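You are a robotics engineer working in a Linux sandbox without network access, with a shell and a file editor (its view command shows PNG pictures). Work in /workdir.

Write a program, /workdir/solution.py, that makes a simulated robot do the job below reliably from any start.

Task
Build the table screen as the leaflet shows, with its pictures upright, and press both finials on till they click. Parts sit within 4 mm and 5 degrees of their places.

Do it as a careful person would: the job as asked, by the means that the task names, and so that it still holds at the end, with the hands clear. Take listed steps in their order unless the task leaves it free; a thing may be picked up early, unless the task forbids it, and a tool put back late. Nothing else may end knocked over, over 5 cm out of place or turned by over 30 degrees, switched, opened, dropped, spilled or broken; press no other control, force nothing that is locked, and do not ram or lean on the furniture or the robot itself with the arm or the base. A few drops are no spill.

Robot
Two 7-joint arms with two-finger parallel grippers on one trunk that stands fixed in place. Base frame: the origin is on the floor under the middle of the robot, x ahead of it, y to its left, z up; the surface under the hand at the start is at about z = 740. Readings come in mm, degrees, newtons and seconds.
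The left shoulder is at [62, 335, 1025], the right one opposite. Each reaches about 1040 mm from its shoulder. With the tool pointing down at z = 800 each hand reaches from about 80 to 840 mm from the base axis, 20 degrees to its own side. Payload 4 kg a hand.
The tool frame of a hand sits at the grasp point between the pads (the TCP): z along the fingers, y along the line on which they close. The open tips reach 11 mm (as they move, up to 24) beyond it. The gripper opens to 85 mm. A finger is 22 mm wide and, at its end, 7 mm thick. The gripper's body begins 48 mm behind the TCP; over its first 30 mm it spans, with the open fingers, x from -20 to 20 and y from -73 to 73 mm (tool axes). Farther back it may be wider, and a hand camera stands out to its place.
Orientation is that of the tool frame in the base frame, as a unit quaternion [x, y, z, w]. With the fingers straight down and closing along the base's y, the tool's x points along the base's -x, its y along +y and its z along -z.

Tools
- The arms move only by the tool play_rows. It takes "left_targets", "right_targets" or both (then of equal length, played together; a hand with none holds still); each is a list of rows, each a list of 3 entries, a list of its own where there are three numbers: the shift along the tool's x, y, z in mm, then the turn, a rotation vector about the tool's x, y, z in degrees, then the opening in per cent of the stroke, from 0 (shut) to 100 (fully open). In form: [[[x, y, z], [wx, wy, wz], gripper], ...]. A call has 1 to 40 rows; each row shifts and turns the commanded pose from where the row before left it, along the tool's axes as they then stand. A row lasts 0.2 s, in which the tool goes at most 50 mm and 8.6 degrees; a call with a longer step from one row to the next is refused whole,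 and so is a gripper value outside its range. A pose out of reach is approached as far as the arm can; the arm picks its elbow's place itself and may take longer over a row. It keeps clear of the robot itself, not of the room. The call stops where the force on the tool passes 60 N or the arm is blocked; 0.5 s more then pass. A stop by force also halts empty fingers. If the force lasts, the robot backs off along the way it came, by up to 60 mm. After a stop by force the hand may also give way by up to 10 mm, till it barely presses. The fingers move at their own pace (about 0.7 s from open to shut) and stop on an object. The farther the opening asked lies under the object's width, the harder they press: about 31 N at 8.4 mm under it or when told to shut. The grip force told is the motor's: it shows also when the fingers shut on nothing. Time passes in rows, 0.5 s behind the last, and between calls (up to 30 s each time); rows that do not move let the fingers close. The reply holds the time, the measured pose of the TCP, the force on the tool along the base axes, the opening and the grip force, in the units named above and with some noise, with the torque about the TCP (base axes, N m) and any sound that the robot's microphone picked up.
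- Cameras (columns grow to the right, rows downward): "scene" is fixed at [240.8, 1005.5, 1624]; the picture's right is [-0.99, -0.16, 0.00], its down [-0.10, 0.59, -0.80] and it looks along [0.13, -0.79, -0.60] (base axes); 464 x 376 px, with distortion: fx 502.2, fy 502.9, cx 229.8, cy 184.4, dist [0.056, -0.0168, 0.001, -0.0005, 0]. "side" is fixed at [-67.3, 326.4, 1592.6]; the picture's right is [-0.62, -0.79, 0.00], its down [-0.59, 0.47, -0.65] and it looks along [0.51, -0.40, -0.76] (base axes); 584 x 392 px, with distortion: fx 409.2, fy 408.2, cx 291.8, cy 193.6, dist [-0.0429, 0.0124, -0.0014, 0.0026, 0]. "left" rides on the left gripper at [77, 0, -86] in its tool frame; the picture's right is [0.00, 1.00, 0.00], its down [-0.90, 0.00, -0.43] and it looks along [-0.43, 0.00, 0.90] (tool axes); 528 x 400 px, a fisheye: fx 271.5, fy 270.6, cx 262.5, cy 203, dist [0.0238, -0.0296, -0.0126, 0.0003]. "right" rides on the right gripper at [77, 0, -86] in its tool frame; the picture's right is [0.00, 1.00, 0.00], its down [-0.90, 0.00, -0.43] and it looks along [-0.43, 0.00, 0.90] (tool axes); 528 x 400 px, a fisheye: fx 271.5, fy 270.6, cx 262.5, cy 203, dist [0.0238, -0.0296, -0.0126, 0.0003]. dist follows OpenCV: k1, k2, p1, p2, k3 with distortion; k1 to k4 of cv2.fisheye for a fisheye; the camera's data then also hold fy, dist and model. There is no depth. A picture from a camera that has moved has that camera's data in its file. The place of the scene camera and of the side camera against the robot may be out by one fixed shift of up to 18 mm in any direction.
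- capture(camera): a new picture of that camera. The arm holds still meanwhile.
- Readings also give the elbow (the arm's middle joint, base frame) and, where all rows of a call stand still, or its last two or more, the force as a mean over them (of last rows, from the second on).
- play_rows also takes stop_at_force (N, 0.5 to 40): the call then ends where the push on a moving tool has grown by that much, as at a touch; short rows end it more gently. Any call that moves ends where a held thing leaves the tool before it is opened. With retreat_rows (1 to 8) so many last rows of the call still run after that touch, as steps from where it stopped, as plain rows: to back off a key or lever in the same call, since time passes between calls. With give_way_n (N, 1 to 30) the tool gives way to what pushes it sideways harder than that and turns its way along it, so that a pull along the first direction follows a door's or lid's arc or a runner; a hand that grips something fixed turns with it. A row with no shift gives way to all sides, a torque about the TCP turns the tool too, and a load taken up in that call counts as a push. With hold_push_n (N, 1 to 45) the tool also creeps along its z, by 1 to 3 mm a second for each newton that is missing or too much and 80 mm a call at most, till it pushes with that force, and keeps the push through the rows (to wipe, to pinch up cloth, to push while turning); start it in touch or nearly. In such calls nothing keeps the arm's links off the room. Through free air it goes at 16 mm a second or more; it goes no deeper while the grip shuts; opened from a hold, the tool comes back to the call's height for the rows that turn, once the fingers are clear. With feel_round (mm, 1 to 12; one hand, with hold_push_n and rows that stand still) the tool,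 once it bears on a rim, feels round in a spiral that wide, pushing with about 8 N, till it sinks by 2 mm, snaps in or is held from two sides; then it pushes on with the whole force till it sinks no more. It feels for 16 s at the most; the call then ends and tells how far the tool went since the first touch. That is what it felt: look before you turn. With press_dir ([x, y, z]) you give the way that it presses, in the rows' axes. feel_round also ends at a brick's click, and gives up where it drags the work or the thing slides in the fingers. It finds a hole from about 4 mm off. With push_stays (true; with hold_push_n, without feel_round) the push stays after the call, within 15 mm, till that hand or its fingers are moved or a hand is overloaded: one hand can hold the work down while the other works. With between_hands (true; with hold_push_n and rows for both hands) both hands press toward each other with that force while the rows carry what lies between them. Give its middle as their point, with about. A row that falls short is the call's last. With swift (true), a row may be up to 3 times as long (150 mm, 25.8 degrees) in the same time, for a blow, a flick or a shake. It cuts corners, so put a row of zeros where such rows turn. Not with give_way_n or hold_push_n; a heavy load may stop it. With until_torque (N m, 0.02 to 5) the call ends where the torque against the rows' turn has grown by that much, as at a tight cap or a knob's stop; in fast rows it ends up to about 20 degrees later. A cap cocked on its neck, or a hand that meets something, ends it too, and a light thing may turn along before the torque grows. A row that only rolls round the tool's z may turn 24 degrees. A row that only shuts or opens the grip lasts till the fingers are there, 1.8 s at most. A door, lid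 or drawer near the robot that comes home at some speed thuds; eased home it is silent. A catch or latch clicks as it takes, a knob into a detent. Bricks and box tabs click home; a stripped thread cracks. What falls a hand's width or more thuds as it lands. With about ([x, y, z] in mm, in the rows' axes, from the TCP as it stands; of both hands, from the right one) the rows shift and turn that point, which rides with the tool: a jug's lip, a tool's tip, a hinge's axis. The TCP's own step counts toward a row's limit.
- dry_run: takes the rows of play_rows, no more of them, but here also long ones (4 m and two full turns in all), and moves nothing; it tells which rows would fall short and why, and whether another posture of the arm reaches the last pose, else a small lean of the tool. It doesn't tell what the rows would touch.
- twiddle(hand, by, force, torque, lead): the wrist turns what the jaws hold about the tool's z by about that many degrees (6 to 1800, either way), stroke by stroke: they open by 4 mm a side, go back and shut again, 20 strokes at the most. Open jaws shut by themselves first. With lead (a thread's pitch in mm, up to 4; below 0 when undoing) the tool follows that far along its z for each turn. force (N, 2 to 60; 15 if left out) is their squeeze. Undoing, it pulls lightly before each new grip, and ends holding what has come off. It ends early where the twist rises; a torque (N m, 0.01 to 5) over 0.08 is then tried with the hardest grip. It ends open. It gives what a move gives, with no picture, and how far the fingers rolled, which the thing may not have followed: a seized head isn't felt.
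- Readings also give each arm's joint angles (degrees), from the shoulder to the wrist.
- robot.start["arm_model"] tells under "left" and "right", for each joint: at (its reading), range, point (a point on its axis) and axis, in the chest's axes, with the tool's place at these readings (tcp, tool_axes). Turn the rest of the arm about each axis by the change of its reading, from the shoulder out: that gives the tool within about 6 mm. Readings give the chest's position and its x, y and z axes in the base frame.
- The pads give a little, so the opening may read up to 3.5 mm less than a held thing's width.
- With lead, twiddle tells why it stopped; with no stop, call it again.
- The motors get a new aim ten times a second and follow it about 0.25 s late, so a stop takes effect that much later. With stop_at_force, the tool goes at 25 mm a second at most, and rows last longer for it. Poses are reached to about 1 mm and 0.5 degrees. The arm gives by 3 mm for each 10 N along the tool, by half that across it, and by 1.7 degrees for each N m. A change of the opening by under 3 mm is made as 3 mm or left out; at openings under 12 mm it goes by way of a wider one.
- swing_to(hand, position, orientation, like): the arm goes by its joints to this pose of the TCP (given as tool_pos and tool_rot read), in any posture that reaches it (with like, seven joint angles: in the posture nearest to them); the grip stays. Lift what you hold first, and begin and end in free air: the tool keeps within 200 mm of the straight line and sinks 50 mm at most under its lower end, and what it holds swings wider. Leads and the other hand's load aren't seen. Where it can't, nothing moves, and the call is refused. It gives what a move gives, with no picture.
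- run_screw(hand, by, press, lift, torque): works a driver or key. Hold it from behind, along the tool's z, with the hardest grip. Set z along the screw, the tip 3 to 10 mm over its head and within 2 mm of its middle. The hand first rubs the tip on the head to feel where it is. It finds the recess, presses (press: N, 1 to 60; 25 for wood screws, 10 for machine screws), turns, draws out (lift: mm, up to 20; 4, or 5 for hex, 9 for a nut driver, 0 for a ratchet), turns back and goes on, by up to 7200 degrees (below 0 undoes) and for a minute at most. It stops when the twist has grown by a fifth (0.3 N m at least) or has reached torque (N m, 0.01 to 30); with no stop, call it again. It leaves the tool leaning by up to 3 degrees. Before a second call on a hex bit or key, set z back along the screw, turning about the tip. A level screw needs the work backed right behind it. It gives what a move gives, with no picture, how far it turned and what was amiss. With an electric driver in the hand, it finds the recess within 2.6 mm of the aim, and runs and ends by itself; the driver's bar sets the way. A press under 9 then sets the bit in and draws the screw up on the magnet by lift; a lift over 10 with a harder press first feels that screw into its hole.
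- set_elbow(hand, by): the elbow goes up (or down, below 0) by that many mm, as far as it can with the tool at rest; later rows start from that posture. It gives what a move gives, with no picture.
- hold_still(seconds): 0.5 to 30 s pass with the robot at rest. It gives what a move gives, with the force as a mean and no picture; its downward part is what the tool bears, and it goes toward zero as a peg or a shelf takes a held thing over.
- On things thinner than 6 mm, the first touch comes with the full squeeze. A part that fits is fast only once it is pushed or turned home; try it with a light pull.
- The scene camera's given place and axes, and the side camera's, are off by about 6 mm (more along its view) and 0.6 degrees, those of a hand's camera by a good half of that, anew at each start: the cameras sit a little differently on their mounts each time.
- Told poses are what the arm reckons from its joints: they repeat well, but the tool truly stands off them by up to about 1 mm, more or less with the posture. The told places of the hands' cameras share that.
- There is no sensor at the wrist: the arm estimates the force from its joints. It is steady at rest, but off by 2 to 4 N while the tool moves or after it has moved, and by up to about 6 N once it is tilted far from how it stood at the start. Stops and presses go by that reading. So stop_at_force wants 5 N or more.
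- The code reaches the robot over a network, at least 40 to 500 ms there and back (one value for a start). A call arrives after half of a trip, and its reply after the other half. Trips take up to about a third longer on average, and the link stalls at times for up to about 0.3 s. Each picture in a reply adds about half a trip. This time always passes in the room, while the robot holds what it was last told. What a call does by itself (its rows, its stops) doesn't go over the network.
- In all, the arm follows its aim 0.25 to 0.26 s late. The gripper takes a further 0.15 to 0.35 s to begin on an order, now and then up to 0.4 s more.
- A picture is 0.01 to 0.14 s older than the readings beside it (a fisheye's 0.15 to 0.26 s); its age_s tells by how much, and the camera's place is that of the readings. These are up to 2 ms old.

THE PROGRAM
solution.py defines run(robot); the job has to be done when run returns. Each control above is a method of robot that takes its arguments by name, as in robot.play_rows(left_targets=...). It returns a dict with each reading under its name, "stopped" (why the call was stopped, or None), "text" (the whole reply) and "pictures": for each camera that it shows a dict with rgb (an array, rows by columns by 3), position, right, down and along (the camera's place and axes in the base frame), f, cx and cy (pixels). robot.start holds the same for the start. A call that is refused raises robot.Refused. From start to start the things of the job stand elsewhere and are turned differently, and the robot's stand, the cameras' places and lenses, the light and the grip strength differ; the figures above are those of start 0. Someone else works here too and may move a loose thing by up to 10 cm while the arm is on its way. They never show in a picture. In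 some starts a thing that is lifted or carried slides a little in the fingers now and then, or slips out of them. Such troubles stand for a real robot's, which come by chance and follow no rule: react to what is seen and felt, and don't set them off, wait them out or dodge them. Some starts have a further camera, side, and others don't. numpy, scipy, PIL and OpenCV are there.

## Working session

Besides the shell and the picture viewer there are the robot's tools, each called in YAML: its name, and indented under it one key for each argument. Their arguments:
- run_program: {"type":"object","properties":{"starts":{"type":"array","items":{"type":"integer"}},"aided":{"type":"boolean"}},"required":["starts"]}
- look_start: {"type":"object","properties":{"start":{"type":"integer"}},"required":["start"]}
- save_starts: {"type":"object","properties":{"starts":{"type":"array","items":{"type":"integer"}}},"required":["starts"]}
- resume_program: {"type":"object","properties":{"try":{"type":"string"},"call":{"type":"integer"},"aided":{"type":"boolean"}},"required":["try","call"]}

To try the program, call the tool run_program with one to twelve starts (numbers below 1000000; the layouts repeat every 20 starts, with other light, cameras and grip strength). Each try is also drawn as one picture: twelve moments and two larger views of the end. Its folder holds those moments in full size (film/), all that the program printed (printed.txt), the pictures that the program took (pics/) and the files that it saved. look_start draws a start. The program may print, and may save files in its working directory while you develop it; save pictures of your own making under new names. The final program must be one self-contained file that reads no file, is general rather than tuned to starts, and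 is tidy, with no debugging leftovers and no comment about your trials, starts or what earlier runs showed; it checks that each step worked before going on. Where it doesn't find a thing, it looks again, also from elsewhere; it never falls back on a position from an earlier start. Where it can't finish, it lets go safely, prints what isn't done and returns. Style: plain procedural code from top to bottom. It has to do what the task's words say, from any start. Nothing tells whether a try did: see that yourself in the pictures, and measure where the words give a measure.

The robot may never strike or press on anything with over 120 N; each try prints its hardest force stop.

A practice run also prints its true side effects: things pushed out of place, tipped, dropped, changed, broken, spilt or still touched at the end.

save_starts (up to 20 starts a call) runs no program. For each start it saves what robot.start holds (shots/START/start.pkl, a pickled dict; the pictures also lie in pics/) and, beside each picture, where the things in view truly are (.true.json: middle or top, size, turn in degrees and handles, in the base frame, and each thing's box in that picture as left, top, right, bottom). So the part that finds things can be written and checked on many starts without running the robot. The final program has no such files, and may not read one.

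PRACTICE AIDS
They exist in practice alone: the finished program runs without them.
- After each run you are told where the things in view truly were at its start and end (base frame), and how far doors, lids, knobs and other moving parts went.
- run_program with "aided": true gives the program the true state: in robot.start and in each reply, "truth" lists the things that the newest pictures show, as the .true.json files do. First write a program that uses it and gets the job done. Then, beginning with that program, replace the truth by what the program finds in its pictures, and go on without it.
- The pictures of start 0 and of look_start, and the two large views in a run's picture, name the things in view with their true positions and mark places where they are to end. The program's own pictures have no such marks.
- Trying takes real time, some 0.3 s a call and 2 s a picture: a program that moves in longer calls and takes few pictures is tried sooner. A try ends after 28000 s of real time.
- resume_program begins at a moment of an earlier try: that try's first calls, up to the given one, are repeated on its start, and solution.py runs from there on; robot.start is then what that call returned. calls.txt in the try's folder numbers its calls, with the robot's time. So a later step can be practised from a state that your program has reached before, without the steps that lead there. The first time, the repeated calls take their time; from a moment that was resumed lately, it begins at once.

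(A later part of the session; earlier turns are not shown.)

```bash
cd /workdir; pkill -f mock.py; (timeout 400 tools/mockall.sh 16 18 19 > /tmp/m1.txt &) ; FIRST=1 timeout 400 python3 /tmp/d2.py 7; cat /tmp/m1.txt
```

```text
16 ok cpu 66 sim 627 calls 236 swings 63 bra:r0/4 bra:r0/2 bra:r0/2 bra:r0/2 pos:r0/4 pos:r0/3 nar:l8/3 mid:l8/2 plu:l0/2 top:l0/2 fin:r90/3 fin:r90/4
18 ok cpu 83 sim 664 calls 250 swings 64 bra:r0/2 bra:r0/3 bra:r0/4 bra:r0/4 pos:r0/2 pos:r0/3 nar:l8/3 mid:l8/3 plu:l0/4 top:l0/2 fin:r90/4 LAY_DOWN fin:r90/3
19 ok cpu 127 sim 650 calls 236 swings 58 bra:r0/2 bra:r0/2 bra:r0/3 bra:r0/2 pos:r0/3 pos:r0/4 nar:l8/3 mid:l8/2 plu:l0/2 top:l0/2 fin:r90/3 fin:l90/3
```

```bash
cd /workdir; cat > /tmp/d6.py <<'E'
import sys,signal; sys.path.insert(0,'/workdir/tools')
from mock import *
import faulthandler; faulthandler.dump_traceback_later(45,repeat=True)
trial(7,verbose=True)
E
timeout 150 python3 /tmp/d6.py 2>&1 | grep -v "^$" | cut -c1-150 | head -60
```

```text
Timeout (0:00:45)!
Thread 0x00007fa047eaa780 (most recent call first):
  File "/tmp/sol_src.py", line 250 in depth_in
  File "/tmp/sol_src.py", line 603 in clearance
  File "/tmp/sol_src.py", line 1268 in <genexpr>
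  File "/tmp/sol_src.py", line 1268 in lowest_lift
  File "/tmp/sol_src.py", line 1284 in way_to_seat
  File "/tmp/sol_src.py", line 1316 in direct_grasp
  File "/tmp/sol_src.py", line 1575 in <genexpr>
  File "/tmp/sol_src.py", line 1575 in fit_part
  File "/tmp/sol_src.py", line 1594 in build
  File "/tmp/sol_src.py", line 1618 in run
  File "/workdir/tools/mock.py", line 66 in trial
  File "/tmp/d6.py", line 4 in <module>
Timeout (0:00:45)!
Thread 0x00007fa047eaa780 (most recent call first):
  File "/tmp/sol_src.py", line 250 in depth_in
  File "/tmp/sol_src.py", line 603 in clearance
  File "/tmp/sol_src.py", line 1268 in <genexpr>
  File "/tmp/sol_src.py", line 1268 in lowest_lift
  File "/tmp/sol_src.py", line 1284 in way_to_seat
  File "/tmp/sol_src.py", line 1316 in direct_grasp
  File "/tmp/sol_src.py", line 1575 in <genexpr>
  File "/tmp/sol_src.py", line 1575 in fit_part
  File "/tmp/sol_src.py", line 1594 in build
  File "/tmp/sol_src.py", line 1618 in run
  File "/workdir/tools/mock.py", line 66 in trial
  File "/tmp/d6.py", line 4 in <module>
Timeout (0:00:45)!
Thread 0x00007fa047eaa780 (most recent call first):
  File "/tmp/sol_src.py", line 250 in depth_in
  File "/tmp/sol_src.py", line 603 in clearance
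  File "/tmp/sol_src.py", line 1268 in <genexpr>
  File "/tmp/sol_src.py", line 1268 in lowest_lift
  File "/tmp/sol_src.py", line 1284 in way_to_seat
  File "/tmp/sol_src.py", line 1316 in direct_grasp
  File "/tmp/sol_src.py", line 1324 in choose_grasp
  File "/tmp/sol_src.py", line 1576 in <lambda>
  File "/tmp/sol_src.py", line 1199 in pick_up
  File "/tmp/sol_src.py", line 1576 in fit_part
  File "/tmp/sol_src.py", line 1594 in build
  File "/tmp/sol_src.py", line 1618 in run
  File "/workdir/tools/mock.py", line 66 in trial
  File "/tmp/d6.py", line 4 in <module>
```

```bash
cd /workdir; python3 - <<'E'
def sub(a,b,new):
    global s
    i=s.index(a); j=s.index(b,i) if b else len(s); s=s[:i]+new+s[j:]
p='src/a_shapes.py'; s=open(p).read()
sub("def depth_in(","def cast(",'''def distance_to(item, points, limit=60.0):
    """The least distance of some points from an item, up to a limit; below zero inside, too small if anything."""
    form = item["shape"]
    local = (np.atleast_2d(points) - item["pose"][:3, 3]) @ item["pose"][:3, :3]
    outside = np.max([abs(local[:, i] - form["middle"][i]) - form["half"][i] for i in range(3)], axis=0)
    near = np.flatnonzero(outside < limit)
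    for one in form["solids"] if len(near) else []:
        heights = (one["planes"][:, :3] @ local[near].T + one["planes"][:, 3:]).max(0)
        limit = min(limit, np.maximum(heights, outside[near]).min())
    return limit


def distance_between(first, second, limit=60.0):
    for one, other in ((first, second), (second, first)):
        limit = distance_to(one, carry(other["pose"], other["shape"]["points"]), limit)
    return limit


''')
s=s.replace('''"middle": middle, "radius":''','''"middle": middle, "half": corners.max(0) - middle, "radius":''')
open(p,'w').write(s)
p='src/c_motion.py'; s=open(p).read()
sub("def clearance(item","def clearance_along(",'''def clearance(item, others):
    """The least distance between an item and others; the other hand and the leaflet count as nearer."""
    least, middle = 45.0, middle_of(item)
    for other in others:
        if np.linalg.norm(middle_of(other) - middle) < other["shape"]["radius"] + item["shape"]["radius"] + least:
            caution = 10 if other["kind"] in ("hand", "leaflet") else 0
            least = distance_between(other, item, least + caution) - caution
    return least


''')
open(p,'w').write(s)
p='src/d_finding.py'; s=open(p).read()
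s=s.replace("depth_in(item, middle[None])[0] < 0","distance_to(item, middle) < 0").replace("depth_in(other, middle_of(item)[None])[0] < 0","distance_to(other, middle_of(item)) < 0")
s=s.replace('''        for hand, side in (("left", 1), ("right", -1)):''','''        for hand, side in SIDE.items():''')
open(p,'w').write(s)
p='src/f_building.py'; s=open(p).read()
s=s.replace('''        return min(depth_in(a, carry(b["pose"], b["shape"]["points"])).min() for a, b in ((first, second), (second, first))) > 2.5''','''        return distance_between(first, second, 3) > 2.5''')
sub("def lowest_lift(","def way_to_seat(",'''def lowest_lift(kind, pose, width, others):
    """How near to its seat the hand can bring a part without touching anything, or None if not near enough."""
    def free(lift):
        return all(clearance(hand_at(shift(z=lift) @ pose, opening), others) > (4 if kind in SLIDES_DOWN else 1.5)
                   for opening in (width + 12, width))

    lowest = SLIDES_DOWN.get(kind, 0)
    if not all(free(lowest + more) for more in (0, 10, 20)):
        return None
    for step in (8, 2):
        while lowest >= step and free(lowest - step):
            lowest -= step
    return lowest


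''')
open(p,'w').write(s)
E
grep -n depth_in src/*.py; export OMP_NUM_THREADS=1; (timeout 400 tools/mockall.sh 19 > /tmp/m1.txt &) ; timeout 300 python3 -m cProfile -s cumtime tools/mock.py 7 | head -45 | cut -c1-200; cat /tmp/m1.txt
```

```text
7 ok cpu 109 sim 668 calls 246 swings 61 bra:r0/2 bra:r0/3 bra:r0/2 bra:r0/4 pos:r0/4 pos:r0/2 nar:l8/3 mid:l0/2 plu:l0/2 top:l0/3 HAND_OVER LAY_DOWN fin:l90/2 fin:r90/4
         83877766 function calls (83825289 primitive calls) in 109.220 seconds

   Ordered by: cumulative time

   ncalls  tottime  percall  cumtime  percall filename:lineno(function)
    410/1    0.003    0.000  109.238  109.238 {built-in method builtins.exec}
        1    0.000    0.000  109.237  109.237 mock.py:1(<module>)
        1    0.001    0.001  108.853  108.853 mock.py:44(trial)
        1    0.001    0.001  108.699  108.699 sol_src.py:1620(run)
        1    0.000    0.000  105.578  105.578 sol_src.py:1594(build)
       12    0.000    0.000  105.208    8.767 sol_src.py:1568(fit_part)
       44    0.020    0.000   88.158    2.004 sol_src.py:1319(direct_grasp)
    73393    2.475    0.000   87.466    0.001 sol_src.py:603(clearance)
   580618    1.040    0.000   76.841    0.000 sol_src.py:256(distance_between)
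      608    0.182    0.000   75.017    0.123 sol_src.py:1283(way_to_seat)
31627/13395    0.053    0.000   67.621    0.005 {built-in method builtins.all}
  1161236   39.647    0.000   64.962    0.000 sol_src.py:244(distance_to)
        2    0.000    0.000   64.576   32.288 mock.py:58(w)
        1    0.000    0.000   64.535   64.535 sol_src.py:1242(lay_down)
       17    0.000    0.000   63.420    3.731 sol_src.py:1590(<lambda>)
     8014    0.038    0.000   50.120    0.006 sol_src.py:1268(lowest_lift)
    15526    0.042    0.000   50.041    0.003 sol_src.py:1270(free)
    42836    0.111    0.000   49.972    0.001 sol_src.py:1271(<genexpr>)
    23324    0.024    0.000   49.438    0.002 sol_src.py:1275(<genexpr>)
5486/4775    0.008    0.000   36.221    0.008 {built-in method builtins.next}
     3631    0.031    0.000   16.707    0.005 sol_src.py:1140(room_to_take)
       13    0.001    0.000   15.970    1.228 sol_src.py:1201(pick_up)
       25    0.000    0.000   14.651    0.586 sol_src.py:1583(<genexpr>)
     6759    0.100    0.000   14.549    0.002 sol_src.py:555(postures)
  2608048   14.023    0.000   14.023    0.000 sol_src.py:46(carry)
       13    0.000    0.000   13.778    1.060 sol_src.py:1584(<lambda>)
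       13    0.001    0.000   13.778    1.060 sol_src.py:1330(choose_grasp)
     5297    0.030    0.000   12.637    0.002 sol_src.py:575(strain)
     8071    1.917    0.000   11.719    0.001 sol_src.py:521(solve)
       64    0.001    0.000   10.841    0.169 sol_src.py:753(travel)
      118    0.006    0.000   10.451    0.089 sol_src.py:733(ways_to)
  6023914   10.270    0.000   10.270    0.000 {method 'reduce' of 'numpy.ufunc' objects}
       12    0.000    0.000    9.365    0.780 mock.py:53(seat_part)
       12    0.001    0.000    9.364    0.780 sol_src.py:1497(seat_part)
    10774    0.013    0.000    7.524    0.001 sol_src.py:1146(<genexpr>)
  1161236    0.903    0.000    6.720    0.000 fromnumeric.py:3052(max)
      487    0.008    0.000    5.924    0.012 sol_src.py:703(swing_is_clear)
     3842    0.014    0.000    5.883    0.002 sol_src.py:706(<genexpr>)
  1161484    1.616    0.000    5.819    0.000 fromnumeric.py:69(_wrapreduction)
19 ok cpu 21 sim 650 calls 236 swings 58 bra:r0/2 bra:r0/2 bra:r0/3 bra:r0/2 pos:r0/3 pos:r0/4 nar:l8/3 mid:l8/2 plu:l0/2 top:l0/2 fin:r90/3 fin:l90/3
```

```bash
cd /workdir; sed -i 's/spots = grid(np.arange(400, 660, 30), np.arange(-480, 500, 30), TABLE)/spots = grid(np.arange(400, 660, 40), np.arange(-480, 500, 40), TABLE)/' src/e_grasping.py; sed -i "s/_wrap('fit_part')/_wrap('fit_part'); _wrap('hand_over', lambda r, *a: _say('HAND OVER', r)); _wrap('lay_down', lambda *a: _say('LAID DOWN')); _wrap('seat_part'); _wrap('close_on', lambda r, o, h, i, g, *a: _say('grip', h[0], i['kind'], arms[h]['width'], 'cost', g['cost']))/" tools/rec.py; tools/build.sh
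```

```text
1696 solution.py
```

run_program:
  starts: [0,1,4,5,6,7,8,10,12,13,17,19]
  aided: true

```text
start 0: the program ran to its end; ended at 1256 s after 651 calls; force stops 0; side effects: none; picture: runs/012_start0/film.png
truly, at the start (base frame, mm): screen base middle [389.0, -7.0, 756.0], turned -127.0 degrees; carved brace middle [415.0, -182.0, 789.0], turned -90.0 degrees; carved brace middle [414.0, -244.0, 789.0], turned -90.0 degrees; carved brace middle [414.0, -306.0, 789.0], turned -90.0 degrees; carved brace middle [414.0, -368.0, 789.0], turned -90.0 degrees; grooved post middle [503.0, -225.0, 851.0], turned 180.0 degrees; grooved post middle [502.0, -325.0, 851.0], turned 180.0 degrees; narrow panel middle [466.0, 300.0, 769.0], turned -91.0 degrees; middle rail middle [406.0, 301.0, 756.0], turned -91.0 degrees; plum blossom panel middle [536.0, 298.0, 801.0], turned -91.0 degrees; top rail middle [336.0, 278.0, 767.0], turned 69.0 degrees; brass finial middle [340.0, -290.0, 758.0], turned 74.0 degrees; brass finial middle [539.0, -268.0, 758.0], turned -62.0 degrees; post board middle [433.0, -275.0, 755.0], turned -90.0 degrees; screen leaflet middle [776.0, -10.0, 873.0], turned -71.0 degrees
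truly, at the end (base frame, mm): screen base middle [388.0, -7.0, 756.0], turned -127.0 degrees; carved brace middle [367.0, -91.0, 798.0], turned -127.0 degrees; carved brace middle [314.0, -51.0, 798.0], turned 53.0 degrees; carved brace middle [463.0, 37.0, 798.0], turned -127.0 degrees; carved brace middle [410.0, 77.0, 797.0], turned 53.0 degrees; grooved post middle [340.0, -71.0, 854.0], turned 53.0 degrees; grooved post middle [436.0, 57.0, 854.0], turned -127.0 degrees; narrow panel middle [388.0, -7.0, 793.0], turned -127.0 degrees; middle rail middle [388.0, -8.0, 820.0], turned 53.0 degrees; plum blossom panel middle [388.0, -8.0, 879.0], turned -127.0 degrees; top rail middle [388.0, -7.0, 951.0], turned 53.0 degrees; brass finial middle [438.0, 60.0, 960.0], turned -27.0 degrees; brass finial middle [338.0, -74.0, 960.0], turned -75.0 degrees; panel board middle [441.0, 300.0, 751.0], turned -91.0 degrees; post board middle [433.0, -275.0, 755.0], turned -90.0 degrees
Trying again: the brace catches on its way in
Trying again: the brace catches on its way in
Trying again: there is no way to take the finial
Trying again: there is no way to take the finial
Trying again: the finial has slid in the fingers
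Trying again: the finial has slid in the fingers
Trying again: there is no way to take the finial
The screen is built.
real 1456 cpu 85 sim 1255.5

start 1: the program ran to its end; ended at 1126 s after 526 calls; force stops 0; side effects: none; picture: runs/012_start1/film.png
truly, at the start (base frame, mm): screen base middle [329.0, 21.0, 756.0], turned -33.0 degrees; carved brace middle [406.0, -197.0, 789.0], turned -94.0 degrees; carved brace middle [402.0, -259.0, 789.0], turned -94.0 degrees; carved brace middle [398.0, -320.0, 789.0], turned -94.0 degrees; carved brace middle [393.0, -382.0, 789.0], turned -94.0 degrees; grooved post middle [492.0, -246.0, 851.0], turned 176.0 degrees; grooved post middle [485.0, -346.0, 851.0], turned 176.0 degrees; narrow panel middle [457.0, 366.0, 769.0], turned -96.0 degrees; middle rail middle [397.0, 373.0, 756.0], turned -96.0 degrees; plum blossom panel middle [526.0, 359.0, 801.0], turned -96.0 degrees; top rail middle [320.0, 291.0, 767.0], turned -85.0 degrees; brass finial middle [350.0, -190.0, 758.0], turned -109.0 degrees; brass finial middle [569.0, -290.0, 749.0], turned -156.0 degrees; post board middle [418.0, -291.0, 755.0], turned -94.0 degrees; screen leaflet middle [775.0, 25.0, 873.0], turned -95.0 degrees
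truly, at the end (base frame, mm): screen base middle [372.0, 87.0, 756.0], turned 19.0 degrees; carved brace middle [438.0, 144.0, 798.0], turned 18.0 degrees; carved brace middle [460.0, 82.0, 798.0], turned -161.0 degrees; carved brace middle [285.0, 94.0, 799.0], turned 19.0 degrees; carved brace middle [307.0, 30.0, 798.0], turned -160.0 degrees; grooved post middle [563.0, 152.0, 752.0], turned 23.0 degrees; grooved post middle [376.0, 98.0, 816.0], turned 20.0 degrees; narrow panel middle [366.0, 141.0, 764.0], turned 72.0 degrees; middle rail middle [395.0, 53.0, 770.0], turned 56.0 degrees; plum blossom panel middle [422.0, 52.0, 813.0], turned 64.0 degrees; top rail middle [354.0, 102.0, 826.0], turned -154.0 degrees; brass finial middle [350.0, -194.0, 758.0], turned -93.0 degrees; brass finial middle [569.0, -290.0, 749.0], turned -156.0 degrees; panel board middle [432.0, 369.0, 751.0], turned -96.0 degrees; post board middle [418.0, -291.0, 755.0], turned -94.0 degrees
Trying again: the brace has slid in the fingers
Trying again: the top rail does not come free
Trying again: the top rail catches on its way in
Trying again: the top rail has slid in the fingers
Trying again: the top rail does not sit in its place
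Trying again: the top rail catches on its way in
Trying again: the top rail has slid in the fingers
Trying again: the base is not to be seen
Trying again: the top rail does not sit in its place
Not done: top rail, finial, finial
real 1298 cpu 61 sim 1125.9

start 4: the program ran to its end; ended at 989 s after 466 calls; force stops 0; side effects: none; picture: runs/012_start4/film.png
truly, at the start (base frame, mm): screen base middle [479.0, 102.0, 756.0], turned -102.0 degrees; carved brace middle [468.0, -188.0, 789.0], turned -88.0 degrees; carved brace middle [470.0, -250.0, 789.0], turned -88.0 degrees; carved brace middle [473.0, -312.0, 789.0], turned -88.0 degrees; carved brace middle [475.0, -374.0, 789.0], turned -88.0 degrees; grooved post middle [558.0, -228.0, 851.0], turned -178.0 degrees; grooved post middle [562.0, -328.0, 851.0], turned -178.0 degrees; narrow panel middle [506.0, 415.0, 769.0], turned -88.0 degrees; middle rail middle [456.0, 330.0, 756.0], turned -84.0 degrees; plum blossom panel middle [575.0, 417.0, 801.0], turned -88.0 degrees; top rail middle [381.0, 411.0, 767.0], turned -88.0 degrees; brass finial middle [619.0, -214.0, 751.0], turned -37.0 degrees; brass finial middle [385.0, -249.0, 758.0], turned -8.0 degrees; post board middle [490.0, -280.0, 755.0], turned -88.0 degrees; panel board middle [481.0, 414.0, 751.0], turned -88.0 degrees; screen leaflet middle [796.0, 44.0, 873.0], turned -103.0 degrees
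truly, at the end (base frame, mm): screen base middle [479.0, 103.0, 756.0], turned -101.0 degrees; carved brace middle [496.0, 18.0, 798.0], turned -101.0 degrees; carved brace middle [431.0, 30.0, 798.0], turned 79.0 degrees; carved brace middle [527.0, 175.0, 798.0], turned -101.0 degrees; carved brace middle [462.0, 188.0, 798.0], turned 78.0 degrees; grooved post middle [463.0, 24.0, 855.0], turned 79.0 degrees; grooved post middle [495.0, 181.0, 855.0], turned -101.0 degrees; narrow panel middle [479.0, 104.0, 793.0], turned -101.0 degrees; middle rail middle [479.0, 103.0, 820.0], turned -101.0 degrees; plum blossom panel middle [480.0, 102.0, 879.0], turned -101.0 degrees; top rail middle [480.0, 102.0, 951.0], turned 79.0 degrees; brass finial middle [401.0, -42.0, 749.0], turned -124.0 degrees; brass finial middle [385.0, -252.0, 758.0], turned -104.0 degrees; panel board middle [481.0, 414.0, 751.0], turned -88.0 degrees; post board middle [490.0, -280.0, 755.0], turned -88.0 degrees
Trying again: the finial catches on its way in
Trying again: the finial catches on its way in
Trying again: the finial catches on its way in
Trying again: the finial catches on its way in
Trying again: the finial catches on its way in
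Trying again: the finial catches on its way in
Trying again: the finial catches on its way in
Trying again: the finial catches on its way in
Not done: finial, finial
real 1194 cpu 50 sim 988.7

start 5: the program ran to its end; ended at 1807 s after 829 calls; force stops 0; side effects: none; picture: runs/012_start5/film.png
truly, at the start (base frame, mm): screen base middle [498.0, 9.0, 756.0], turned 15.0 degrees; carved brace middle [485.0, -240.0, 789.0], turned -97.0 degrees; carved brace middle [478.0, -302.0, 789.0], turned -97.0 degrees; carved brace middle [470.0, -363.0, 789.0], turned -97.0 degrees; carved brace middle [462.0, -425.0, 789.0], turned -97.0 degrees; grooved post middle [568.0, -294.0, 851.0], turned 173.0 degrees; grooved post middle [556.0, -393.0, 851.0], turned 173.0 degrees; narrow panel middle [509.0, 379.0, 769.0], turned -86.0 degrees; middle rail middle [450.0, 422.0, 756.0], turned 71.0 degrees; plum blossom panel middle [579.0, 384.0, 801.0], turned -86.0 degrees; top rail middle [385.0, 242.0, 765.0], turned 12.0 degrees; brass finial middle [648.0, -315.0, 749.0], turned -168.0 degrees; brass finial middle [515.0, -379.0, 758.0], turned 146.0 degrees; post board middle [492.0, -335.0, 755.0], turned -97.0 degrees
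truly, at the end (base frame, mm): screen base middle [498.0, 10.0, 756.0], turned 15.0 degrees; carved brace middle [430.0, -43.0, 798.0], turned -165.0 degrees; carved brace middle [413.0, 21.0, 798.0], turned 15.0 degrees; carved brace middle [584.0, -1.0, 798.0], turned -165.0 degrees; carved brace middle [567.0, 63.0, 798.0], turned 15.0 degrees; grooved post middle [421.0, -11.0, 854.0], turned 15.0 degrees; grooved post middle [576.0, 31.0, 854.0], turned -165.0 degrees; narrow panel middle [497.0, 9.0, 793.0], turned 15.0 degrees; middle rail middle [498.0, 10.0, 820.0], turned -165.0 degrees; plum blossom panel middle [497.0, 10.0, 879.0], turned -165.0 degrees; top rail middle [498.0, 11.0, 951.0], turned 15.0 degrees; brass finial middle [418.0, -12.0, 960.0], turned 127.0 degrees; brass finial middle [514.0, -382.0, 758.0], turned -119.0 degrees; panel board middle [484.0, 377.0, 751.0], turned -86.0 degrees; post board middle [492.0, -335.0, 755.0], turned -97.0 degrees
Trying again: the plum panel does not sit in its place
Trying again: there is no way to take the finial
Trying again: the finial catches on its way in
Trying again: there is no way to take the finial
Trying again: the right hand has no clear way
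Trying again: there is no way to take the finial
Trying again: there is no way to take the finial
Trying again: there is no way to take the finial
Trying again: there is no way to take the finial
Trying again: there is no way to take the finial
Trying again: the finial could not be made out
Trying again: there is no way to take the finial
Trying again: the finial could not be made out
Not done: finial
real 1767 cpu 151 sim 1807.0

start 6: the program ran to its end; ended at 1264 s after 558 calls; force stops 0; side effects: none; picture: runs/012_start6/film.png
truly, at the start (base frame, mm): screen base middle [404.0, 25.0, 756.0], turned 56.0 degrees; carved brace middle [427.0, -177.0, 789.0], turned -90.0 degrees; carved brace middle [427.0, -239.0, 789.0], turned -90.0 degrees; carved brace middle [427.0, -301.0, 789.0], turned -90.0 degrees; carved brace middle [427.0, -363.0, 789.0], turned -90.0 degrees; grooved post middle [515.0, -220.0, 851.0], turned -180.0 degrees; grooved post middle [515.0, -320.0, 851.0], turned -180.0 degrees; narrow panel middle [454.0, 327.0, 769.0], turned -83.0 degrees; middle rail middle [391.0, 336.0, 756.0], turned -98.0 degrees; plum blossom panel middle [524.0, 335.0, 801.0], turned -83.0 degrees; top rail middle [310.0, 422.0, 767.0], turned -112.0 degrees; brass finial middle [311.0, -292.0, 749.0], turned 76.0 degrees; brass finial middle [389.0, -326.0, 758.0], turned 121.0 degrees; post board middle [445.0, -270.0, 755.0], turned -90.0 degrees; panel board middle [430.0, 324.0, 751.0], turned -83.0 degrees; screen leaflet middle [766.0, 27.0, 873.0], turned -104.0 degrees
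truly, at the end (base frame, mm): screen base middle [404.0, 25.0, 756.0], turned 57.0 degrees; carved brace middle [388.0, -61.0, 798.0], turned -123.0 degrees; carved brace middle [332.0, -24.0, 798.0], turned 57.0 degrees; carved brace middle [476.0, 73.0, 798.0], turned -123.0 degrees; carved brace middle [420.0, 110.0, 798.0], turned 57.0 degrees; grooved post middle [360.0, -42.0, 854.0], turned 57.0 degrees; grooved post middle [448.0, 91.0, 854.0], turned -123.0 degrees; narrow panel middle [403.0, 24.0, 793.0], turned -123.0 degrees; middle rail middle [404.0, 24.0, 820.0], turned -123.0 degrees; plum blossom panel middle [405.0, 25.0, 879.0], turned -123.0 degrees; top rail middle [404.0, 25.0, 951.0], turned -123.0 degrees; brass finial middle [311.0, -292.0, 749.0], turned 76.0 degrees; brass finial middle [389.0, -327.0, 758.0], turned 125.0 degrees; panel board middle [430.0, 324.0, 751.0], turned -83.0 degrees; post board middle [445.0, -270.0, 755.0], turned -90.0 degrees
Trying again: there is no way to take the finial
Trying again: there is no way to take the finial
Trying again: there is no way to take the finial
Trying again: there is no way to take the finial
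Trying again: there is no way to take the finial
Trying again: there is no way to take the finial
Trying again: there is no way to take the finial
Trying again: there is no way to take the finial
Not done: finial, finial
real 1353 cpu 92 sim 1263.5

start 7: the program ran to its end; ended at 1087 s after 498 calls; force stops 0; side effects: none; picture: runs/012_start7/film.png
truly, at the start (base frame, mm): screen base middle [438.0, -20.0, 756.0], turned -63.0 degrees; carved brace middle [477.0, -227.0, 789.0], turned -90.0 degrees; carved brace middle [477.0, -289.0, 789.0], turned -90.0 degrees; carved brace middle [477.0, -351.0, 789.0], turned -90.0 degrees; carved brace middle [477.0, -413.0, 789.0], turned -90.0 degrees; grooved post middle [565.0, -270.0, 851.0], turned -180.0 degrees; grooved post middle [565.0, -370.0, 851.0], turned -180.0 degrees; narrow panel middle [515.0, 345.0, 769.0], turned -100.0 degrees; middle rail middle [456.0, 356.0, 756.0], turned -100.0 degrees; plum blossom panel middle [584.0, 333.0, 801.0], turned -100.0 degrees; top rail middle [411.0, 319.0, 767.0], turned -104.0 degrees; brass finial middle [376.0, -362.0, 758.0], turned -86.0 degrees; brass finial middle [559.0, -211.0, 758.0], turned -28.0 degrees; post board middle [495.0, -320.0, 755.0], turned -90.0 degrees; panel board middle [491.0, 350.0, 751.0], turned -100.0 degrees; screen leaflet middle [794.0, -97.0, 873.0], turned -72.0 degrees
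truly, at the end (base frame, mm): screen base middle [452.0, -21.0, 756.0], turned -72.0 degrees; carved brace middle [509.0, -87.0, 798.0], turned -72.0 degrees; carved brace middle [446.0, -108.0, 798.0], turned 108.0 degrees; carved brace middle [458.0, 65.0, 798.0], turned -71.0 degrees; carved brace middle [395.0, 44.0, 798.0], turned 108.0 degrees; grooved post middle [477.0, -97.0, 854.0], turned 108.0 degrees; grooved post middle [427.0, 54.0, 854.0], turned -72.0 degrees; narrow panel middle [452.0, -22.0, 793.0], turned -72.0 degrees; middle rail middle [452.0, -22.0, 820.0], turned -72.0 degrees; plum blossom panel middle [452.0, -22.0, 879.0], turned -72.0 degrees; top rail middle [452.0, -21.0, 951.0], turned -72.0 degrees; brass finial middle [426.0, 58.0, 960.0], turned 54.0 degrees; brass finial middle [478.0, -101.0, 960.0], turned -63.0 degrees; panel board middle [491.0, 350.0, 751.0], turned -100.0 degrees; post board middle [495.0, -320.0, 755.0], turned -90.0 degrees
Trying again: the base is not where it was
The screen is built.
real 1326 cpu 87 sim 1087.2

start 8: the program ran to its end; ended at 1244 s after 584 calls; force stops 0; side effects: none; picture: runs/012_start8/film.png
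truly, at the start (base frame, mm): screen base middle [389.0, 111.0, 756.0], turned 16.0 degrees; carved brace middle [478.0, -99.0, 789.0], turned -106.0 degrees; carved brace middle [460.0, -159.0, 789.0], turned -106.0 degrees; carved brace middle [443.0, -218.0, 789.0], turned -106.0 degrees; carved brace middle [426.0, -278.0, 789.0], turned -106.0 degrees; grooved post middle [551.0, -165.0, 851.0], turned 164.0 degrees; grooved post middle [523.0, -261.0, 851.0], turned 164.0 degrees; narrow panel middle [520.0, 414.0, 769.0], turned -109.0 degrees; middle rail middle [460.0, 326.0, 756.0], turned 71.0 degrees; plum blossom panel middle [586.0, 391.0, 801.0], turned -109.0 degrees; top rail middle [423.0, 523.0, 767.0], turned -98.0 degrees; brass finial middle [371.0, -149.0, 758.0], turned 161.0 degrees; brass finial middle [397.0, -69.0, 758.0], turned -31.0 degrees; post board middle [470.0, -194.0, 755.0], turned -106.0 degrees; panel board middle [497.0, 422.0, 751.0], turned -109.0 degrees; screen leaflet middle [806.0, 157.0, 873.0], turned -85.0 degrees
truly, at the end (base frame, mm): screen base middle [390.0, 111.0, 756.0], turned 17.0 degrees; carved brace middle [323.0, 56.0, 798.0], turned -163.0 degrees; carved brace middle [303.0, 119.0, 798.0], turned 17.0 degrees; carved brace middle [476.0, 102.0, 798.0], turned -163.0 degrees; carved brace middle [457.0, 165.0, 798.0], turned 17.0 degrees; grooved post middle [313.0, 88.0, 854.0], turned 17.0 degrees; grooved post middle [466.0, 134.0, 854.0], turned -163.0 degrees; narrow panel middle [390.0, 111.0, 793.0], turned 17.0 degrees; middle rail middle [390.0, 111.0, 820.0], turned -163.0 degrees; plum blossom panel middle [390.0, 111.0, 879.0], turned -163.0 degrees; top rail middle [390.0,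 111.0, 951.0], turned -163.0 degrees; brass finial middle [310.0, 87.0, 960.0], turned -83.0 degrees; brass finial middle [470.0, 135.0, 960.0], turned 70.0 degrees; panel board middle [497.0, 422.0, 751.0], turned -109.0 degrees; post board middle [469.0, -194.0, 755.0], turned -106.0 degrees
Trying again: the brace catches on its way in
Trying again: the brace catches on its way in
Trying again: the brace catches on its way in
Trying again: the brace catches on its way in
Trying again: the brace catches on its way in
Trying again: the brace has slid in the fingers
Trying again: the brace has slid in the fingers
Trying again: the finial has slid in the fingers
The screen is built.
real 1473 cpu 68 sim 1244.2

start 10: the program ran to its end; ended at 1682 s after 706 calls; force stops 0; side effects: none; picture: runs/012_start10/film.png
truly, at the start (base frame, mm): screen base middle [443.0, -91.0, 756.0], turned -101.0 degrees; carved brace middle [399.0, -255.0, 789.0], turned -85.0 degrees; carved brace middle [404.0, -317.0, 789.0], turned -85.0 degrees; carved brace middle [409.0, -379.0, 789.0], turned -85.0 degrees; carved brace middle [414.0, -440.0, 789.0], turned -85.0 degrees; grooved post middle [491.0, -291.0, 851.0], turned -175.0 degrees; grooved post middle [499.0, -390.0, 851.0], turned -175.0 degrees; narrow panel middle [454.0, 305.0, 769.0], turned -69.0 degrees; middle rail middle [370.0, 361.0, 756.0], turned 138.0 degrees; plum blossom panel middle [520.0, 330.0, 801.0], turned -69.0 degrees; top rail middle [337.0, 261.0, 767.0], turned -69.0 degrees; brass finial middle [454.0, -408.0, 758.0], turned -15.0 degrees; brass finial middle [504.0, -445.0, 758.0], turned -148.0 degrees; screen leaflet middle [723.0, -55.0, 873.0],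 turned -84.0 degrees; post board middle [425.0, -346.0, 755.0], turned -85.0 degrees; panel board middle [431.0, 296.0, 751.0], turned -69.0 degrees
truly, at the end (base frame, mm): screen base middle [443.0, -91.0, 756.0], turned -100.0 degrees; carved brace middle [461.0, -175.0, 798.0], turned -100.0 degrees; carved brace middle [396.0, -164.0, 798.0], turned 80.0 degrees; carved brace middle [490.0, -18.0, 798.0], turned -100.0 degrees; carved brace middle [425.0, -6.0, 798.0], turned 80.0 degrees; grooved post middle [428.0, -170.0, 855.0], turned 80.0 degrees; grooved post middle [457.0, -12.0, 854.0], turned -100.0 degrees; narrow panel middle [443.0, -90.0, 793.0], turned -100.0 degrees; middle rail middle [443.0, -92.0, 820.0], turned 80.0 degrees; plum blossom panel middle [442.0, -92.0, 879.0], turned -100.0 degrees; top rail middle [443.0, -91.0, 951.0], turned -100.0 degrees; brass finial middle [455.0, -404.0, 758.0], turned 81.0 degrees; brass finial middle [502.0, -442.0, 758.0], turned 116.0 degrees; post board middle [425.0, -346.0, 755.0], turned -85.0 degrees; panel board middle [431.0, 296.0, 751.0], turned -69.0 degrees
Trying again: the brace catches on its way in
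Trying again: the brace catches on its way in
Trying again: the brace catches on its way in
Trying again: the narrow panel catches on its way in
Trying again: the plum panel catches on its way in
Trying again: there is no way to take the finial
Trying again: there is no way to take the finial
Trying again: there is no way to take the finial
Trying again: there is no way to take the finial
Trying again: there is no way to take the finial
Trying again: there is no way to take the finial
Trying again: there is no way to take the finial
Trying again: there is no way to take the finial
Not done: finial, finial
real 1711 cpu 125 sim 1681.9

start 12: the program ran to its end; ended at 738 s after 381 calls; force stops 0; side effects: none; picture: runs/012_start12/film.png
truly, at the start (base frame, mm): screen base middle [454.0, 5.0, 756.0], turned -30.0 degrees; carved brace middle [527.0, -227.0, 789.0], turned -90.0 degrees; carved brace middle [527.0, -289.0, 789.0], turned -90.0 degrees; carved brace middle [527.0, -351.0, 789.0], turned -90.0 degrees; carved brace middle [527.0, -413.0, 789.0], turned -90.0 degrees; grooved post middle [615.0, -270.0, 851.0], turned -180.0 degrees; grooved post middle [615.0, -370.0, 851.0], turned -180.0 degrees; narrow panel middle [571.0, 288.0, 769.0], turned -91.0 degrees; middle rail middle [511.0, 289.0, 756.0], turned -91.0 degrees; plum blossom panel middle [641.0, 287.0, 801.0], turned -91.0 degrees; top rail middle [382.0, 231.0, 751.0], turned 97.0 degrees; brass finial middle [444.0, -208.0, 758.0], turned 165.0 degrees; brass finial middle [411.0, -426.0, 749.0], turned 118.0 degrees; post board middle [545.0, -320.0, 755.0], turned -90.0 degrees; screen leaflet middle [809.0, -40.0, 873.0], turned -97.0 degrees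; panel board middle [546.0, 288.0, 751.0], turned -91.0 degrees
truly, at the end (base frame, mm): screen base middle [454.0, 6.0, 756.0], turned -30.0 degrees; carved brace middle [540.0, -6.0, 798.0], turned -29.0 degrees; carved brace middle [507.0, -63.0, 798.0], turned 150.0 degrees; carved brace middle [402.0, 74.0, 798.0], turned -30.0 degrees; carved brace middle [369.0, 17.0, 798.0], turned 150.0 degrees; grooved post middle [599.0, -39.0, 841.0], turned 152.0 degrees; grooved post middle [615.0, -370.0, 851.0], turned -180.0 degrees; narrow panel middle [571.0, 288.0, 769.0], turned -91.0 degrees; middle rail middle [511.0, 289.0, 756.0], turned -91.0 degrees; plum blossom panel middle [641.0, 287.0, 801.0], turned -91.0 degrees; top rail middle [382.0, 231.0, 751.0], turned 97.0 degrees; brass finial middle [443.0, -212.0, 758.0], turned -101.0 degrees; brass finial middle [411.0, -426.0, 749.0], turned 118.0 degrees; panel board middle [546.0, 288.0, 751.0], turned -91.0 degrees; post board middle [545.0, -320.0, 755.0], turned -90.0 degrees
Trying again: the brace catches on its way in
Trying again: the brace catches on its way in
Trying again: the brace catches on its way in
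Trying again: the post catches on its way in
Trying again: the post catches on its way in
Trying again: the post catches on its way in
Trying again: the post catches on its way in
Trying again: the post catches on its way in
Trying again: the post catches on its way in
Trying again: the post catches on its way in
Trying again: the post catches on its way in
Not done: post, post, narrow panel, middle rail, plum panel, top rail, finial, finial
real 977 cpu 43 sim 738.1

start 13: the program ran to its end; ended at 446 s after 220 calls; force stops 0; side effects: none; picture: runs/012_start13/film.png
truly, at the start (base frame, mm): screen base middle [442.0, 96.0, 756.0], turned -39.0 degrees; carved brace middle [433.0, -177.0, 789.0], turned -94.0 degrees; carved brace middle [429.0, -239.0, 789.0], turned -94.0 degrees; carved brace middle [424.0, -301.0, 789.0], turned -94.0 degrees; carved brace middle [420.0, -363.0, 789.0], turned -94.0 degrees; grooved post middle [518.0, -226.0, 851.0], turned 176.0 degrees; grooved post middle [511.0, -326.0, 851.0], turned 176.0 degrees; narrow panel middle [467.0, 394.0, 769.0], turned -109.0 degrees; middle rail middle [511.0, 484.0, 756.0], turned 163.0 degrees; plum blossom panel middle [533.0, 371.0, 801.0], turned -109.0 degrees; top rail middle [314.0, 456.0, 764.0], turned -123.0 degrees; brass finial middle [317.0, -175.0, 749.0], turned -116.0 degrees; brass finial middle [521.0, -185.0, 758.0], turned 109.0 degrees; post board middle [445.0, -271.0, 755.0], turned -94.0 degrees; screen leaflet middle [778.0, 90.0, 873.0], turned -83.0 degrees; panel board middle [444.0, 402.0, 751.0], turned -109.0 degrees
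truly, at the end (base frame, mm): screen base middle [442.0, 96.0, 756.0], turned -39.0 degrees; carved brace middle [526.0, 72.0, 798.0], turned -40.0 degrees; carved brace middle [516.0, -46.0, 778.0], turned 141.0 degrees; carved brace middle [424.0, -301.0, 789.0], turned -94.0 degrees; carved brace middle [420.0, -363.0, 789.0], turned -94.0 degrees; grooved post middle [518.0, -226.0, 851.0], turned 176.0 degrees; grooved post middle [511.0, -326.0, 851.0], turned 176.0 degrees; narrow panel middle [467.0, 394.0, 769.0], turned -109.0 degrees; middle rail middle [511.0, 484.0, 756.0], turned 163.0 degrees; plum blossom panel middle [533.0, 371.0, 801.0], turned -109.0 degrees; top rail middle [314.0, 456.0, 764.0], turned -123.0 degrees; brass finial middle [317.0, -175.0, 749.0], turned -116.0 degrees; brass finial middle [525.0, -184.0, 758.0], turned 20.0 degrees; panel board middle [444.0, 402.0, 751.0], turned -109.0 degrees; post board middle [445.0, -271.0, 755.0], turned -94.0 degrees
Trying again: the brace catches on its way in
Trying again: the brace catches on its way in
Trying again: the brace catches on its way in
Trying again: the brace catches on its way in
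Trying again: the brace catches on its way in
Trying again: the brace catches on its way in
Trying again: the brace catches on its way in
Trying again: the brace catches on its way in
Not done: brace, brace, brace, post, post, narrow panel, middle rail, plum panel, top rail, finial, finial
real 628 cpu 29 sim 445.7

start 17: the program ran to its end; ended at 1141 s after 528 calls; force stops 0; side effects: sc finial0 is still touched; picture: runs/012_start17/film.png
truly, at the start (base frame, mm): screen base middle [383.0, 30.0, 756.0], turned 174.0 degrees; carved brace middle [435.0, -138.0, 789.0], turned -84.0 degrees; carved brace middle [441.0, -200.0, 789.0], turned -84.0 degrees; carved brace middle [447.0, -262.0, 789.0], turned -84.0 degrees; carved brace middle [453.0, -324.0, 789.0], turned -84.0 degrees; grooved post middle [528.0, -173.0, 851.0], turned -174.0 degrees; grooved post middle [537.0, -272.0, 851.0], turned -174.0 degrees; narrow panel middle [519.0, 418.0, 769.0], turned -91.0 degrees; middle rail middle [433.0, 360.0, 756.0], turned 93.0 degrees; plum blossom panel middle [589.0, 418.0, 801.0], turned -91.0 degrees; top rail middle [332.0, 299.0, 749.0], turned -94.0 degrees; brass finial middle [367.0, -146.0, 758.0], turned -59.0 degrees; brass finial middle [365.0, -350.0, 758.0], turned -144.0 degrees; post board middle [463.0, -229.0, 755.0], turned -84.0 degrees; screen leaflet middle [770.0, 118.0, 873.0], turned -92.0 degrees; panel board middle [494.0, 419.0, 751.0], turned -91.0 degrees
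truly, at the end (base frame, mm): screen base middle [383.0, 29.0, 756.0], turned 175.0 degrees; carved brace middle [465.0, 55.0, 798.0], turned -5.0 degrees; carved brace middle [460.0, -11.0, 798.0], turned 175.0 degrees; carved brace middle [306.0, 69.0, 798.0], turned -5.0 degrees; carved brace middle [300.0, 3.0, 798.0], turned 175.0 degrees; grooved post middle [576.0, -12.0, 750.0], turned 131.0 degrees; grooved post middle [304.0, 36.0, 855.0], turned -5.0 degrees; narrow panel middle [382.0, 29.0, 793.0], turned -5.0 degrees; middle rail middle [385.0, 27.0, 820.0], turned 173.0 degrees; plum blossom panel middle [385.0, 26.0, 879.0], turned -7.0 degrees; top rail middle [385.0, 24.0, 950.0], turned 172.0 degrees; brass finial middle [432.0, -479.0, 1081.0], turned 13.0 degrees; brass finial middle [465.0, 17.0, 957.0], turned -92.0 degrees; panel board middle [494.0, 419.0, 751.0], turned -91.0 degrees; post board middle [463.0, -229.0, 755.0], turned -84.0 degrees
Trying again: the top rail catches on its way in
Trying again: the top rail has slid in the fingers
Trying again: the base is not where it was
Trying again: the base is not where it was
Trying again: the finial has slid in the fingers
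Trying again: the right hand has no clear way
Trying again: the right hand has no clear way
Trying again: the right hand has no clear way
Trying again: the base is not to be seen
Trying again: the right hand has no clear way
While clearing away: the right hand has no clear way
Not done: finial
real 1355 cpu 62 sim 1138.3

start 19: the program ran to its end; ended at 669 s after 321 calls; force stops 0; side effects: none; picture: runs/012_start19/film.png
truly, at the start (base frame, mm): screen base middle [387.0, -110.0, 756.0], turned 121.0 degrees; carved brace middle [450.0, -301.0, 789.0], turned -88.0 degrees; carved brace middle [452.0, -363.0, 789.0], turned -88.0 degrees; carved brace middle [454.0, -425.0, 789.0], turned -88.0 degrees; carved brace middle [456.0, -487.0, 789.0], turned -88.0 degrees; grooved post middle [540.0, -341.0, 851.0], turned -178.0 degrees; grooved post middle [543.0, -441.0, 851.0], turned -178.0 degrees; narrow panel middle [521.0, 275.0, 769.0], turned -87.0 degrees; middle rail middle [507.0, 150.0, 755.0], turned 167.0 degrees; plum blossom panel middle [591.0, 278.0, 801.0], turned -87.0 degrees; top rail middle [396.0, 268.0, 767.0], turned -87.0 degrees; brass finial middle [568.0, -281.0, 758.0], turned 102.0 degrees; brass finial middle [348.0, -235.0, 749.0], turned -53.0 degrees; post board middle [472.0, -393.0, 755.0], turned -88.0 degrees; panel board middle [496.0, 273.0, 751.0], turned -87.0 degrees
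truly, at the end (base frame, mm): screen base middle [406.0, -146.0, 756.0], turned 123.0 degrees; carved brace middle [478.0, -195.0, 798.0], turned -57.0 degrees; carved brace middle [422.0, -231.0, 798.0], turned 123.0 degrees; carved brace middle [390.0, -61.0, 798.0], turned -57.0 degrees; carved brace middle [335.0, -97.0, 798.0], turned 123.0 degrees; grooved post middle [422.0, -1.0, 750.0], turned 123.0 degrees; grooved post middle [543.0, -441.0, 851.0], turned -178.0 degrees; narrow panel middle [521.0, 275.0, 769.0], turned -87.0 degrees; middle rail middle [507.0, 150.0, 755.0], turned 167.0 degrees; plum blossom panel middle [591.0, 278.0, 801.0], turned -87.0 degrees; top rail middle [396.0, 268.0, 767.0], turned -87.0 degrees; brass finial middle [571.0, -281.0, 758.0], turned 7.0 degrees; brass finial middle [348.0, -235.0, 749.0], turned -53.0 degrees; post board middle [472.0, -393.0, 755.0], turned -88.0 degrees; panel board middle [496.0, 273.0, 751.0], turned -87.0 degrees
Trying again: the post catches on its way in
Trying again: the post catches on its way in
Trying again: the post catches on its way in
Trying again: the post catches on its way in
Trying again: the post catches on its way in
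Trying again: the post catches on its way in
Trying again: the post catches on its way in
Trying again: the post catches on its way in
Not done: post, post, narrow panel, middle rail, plum panel, top rail, finial, finial
real 876 cpu 32 sim 669.3
```

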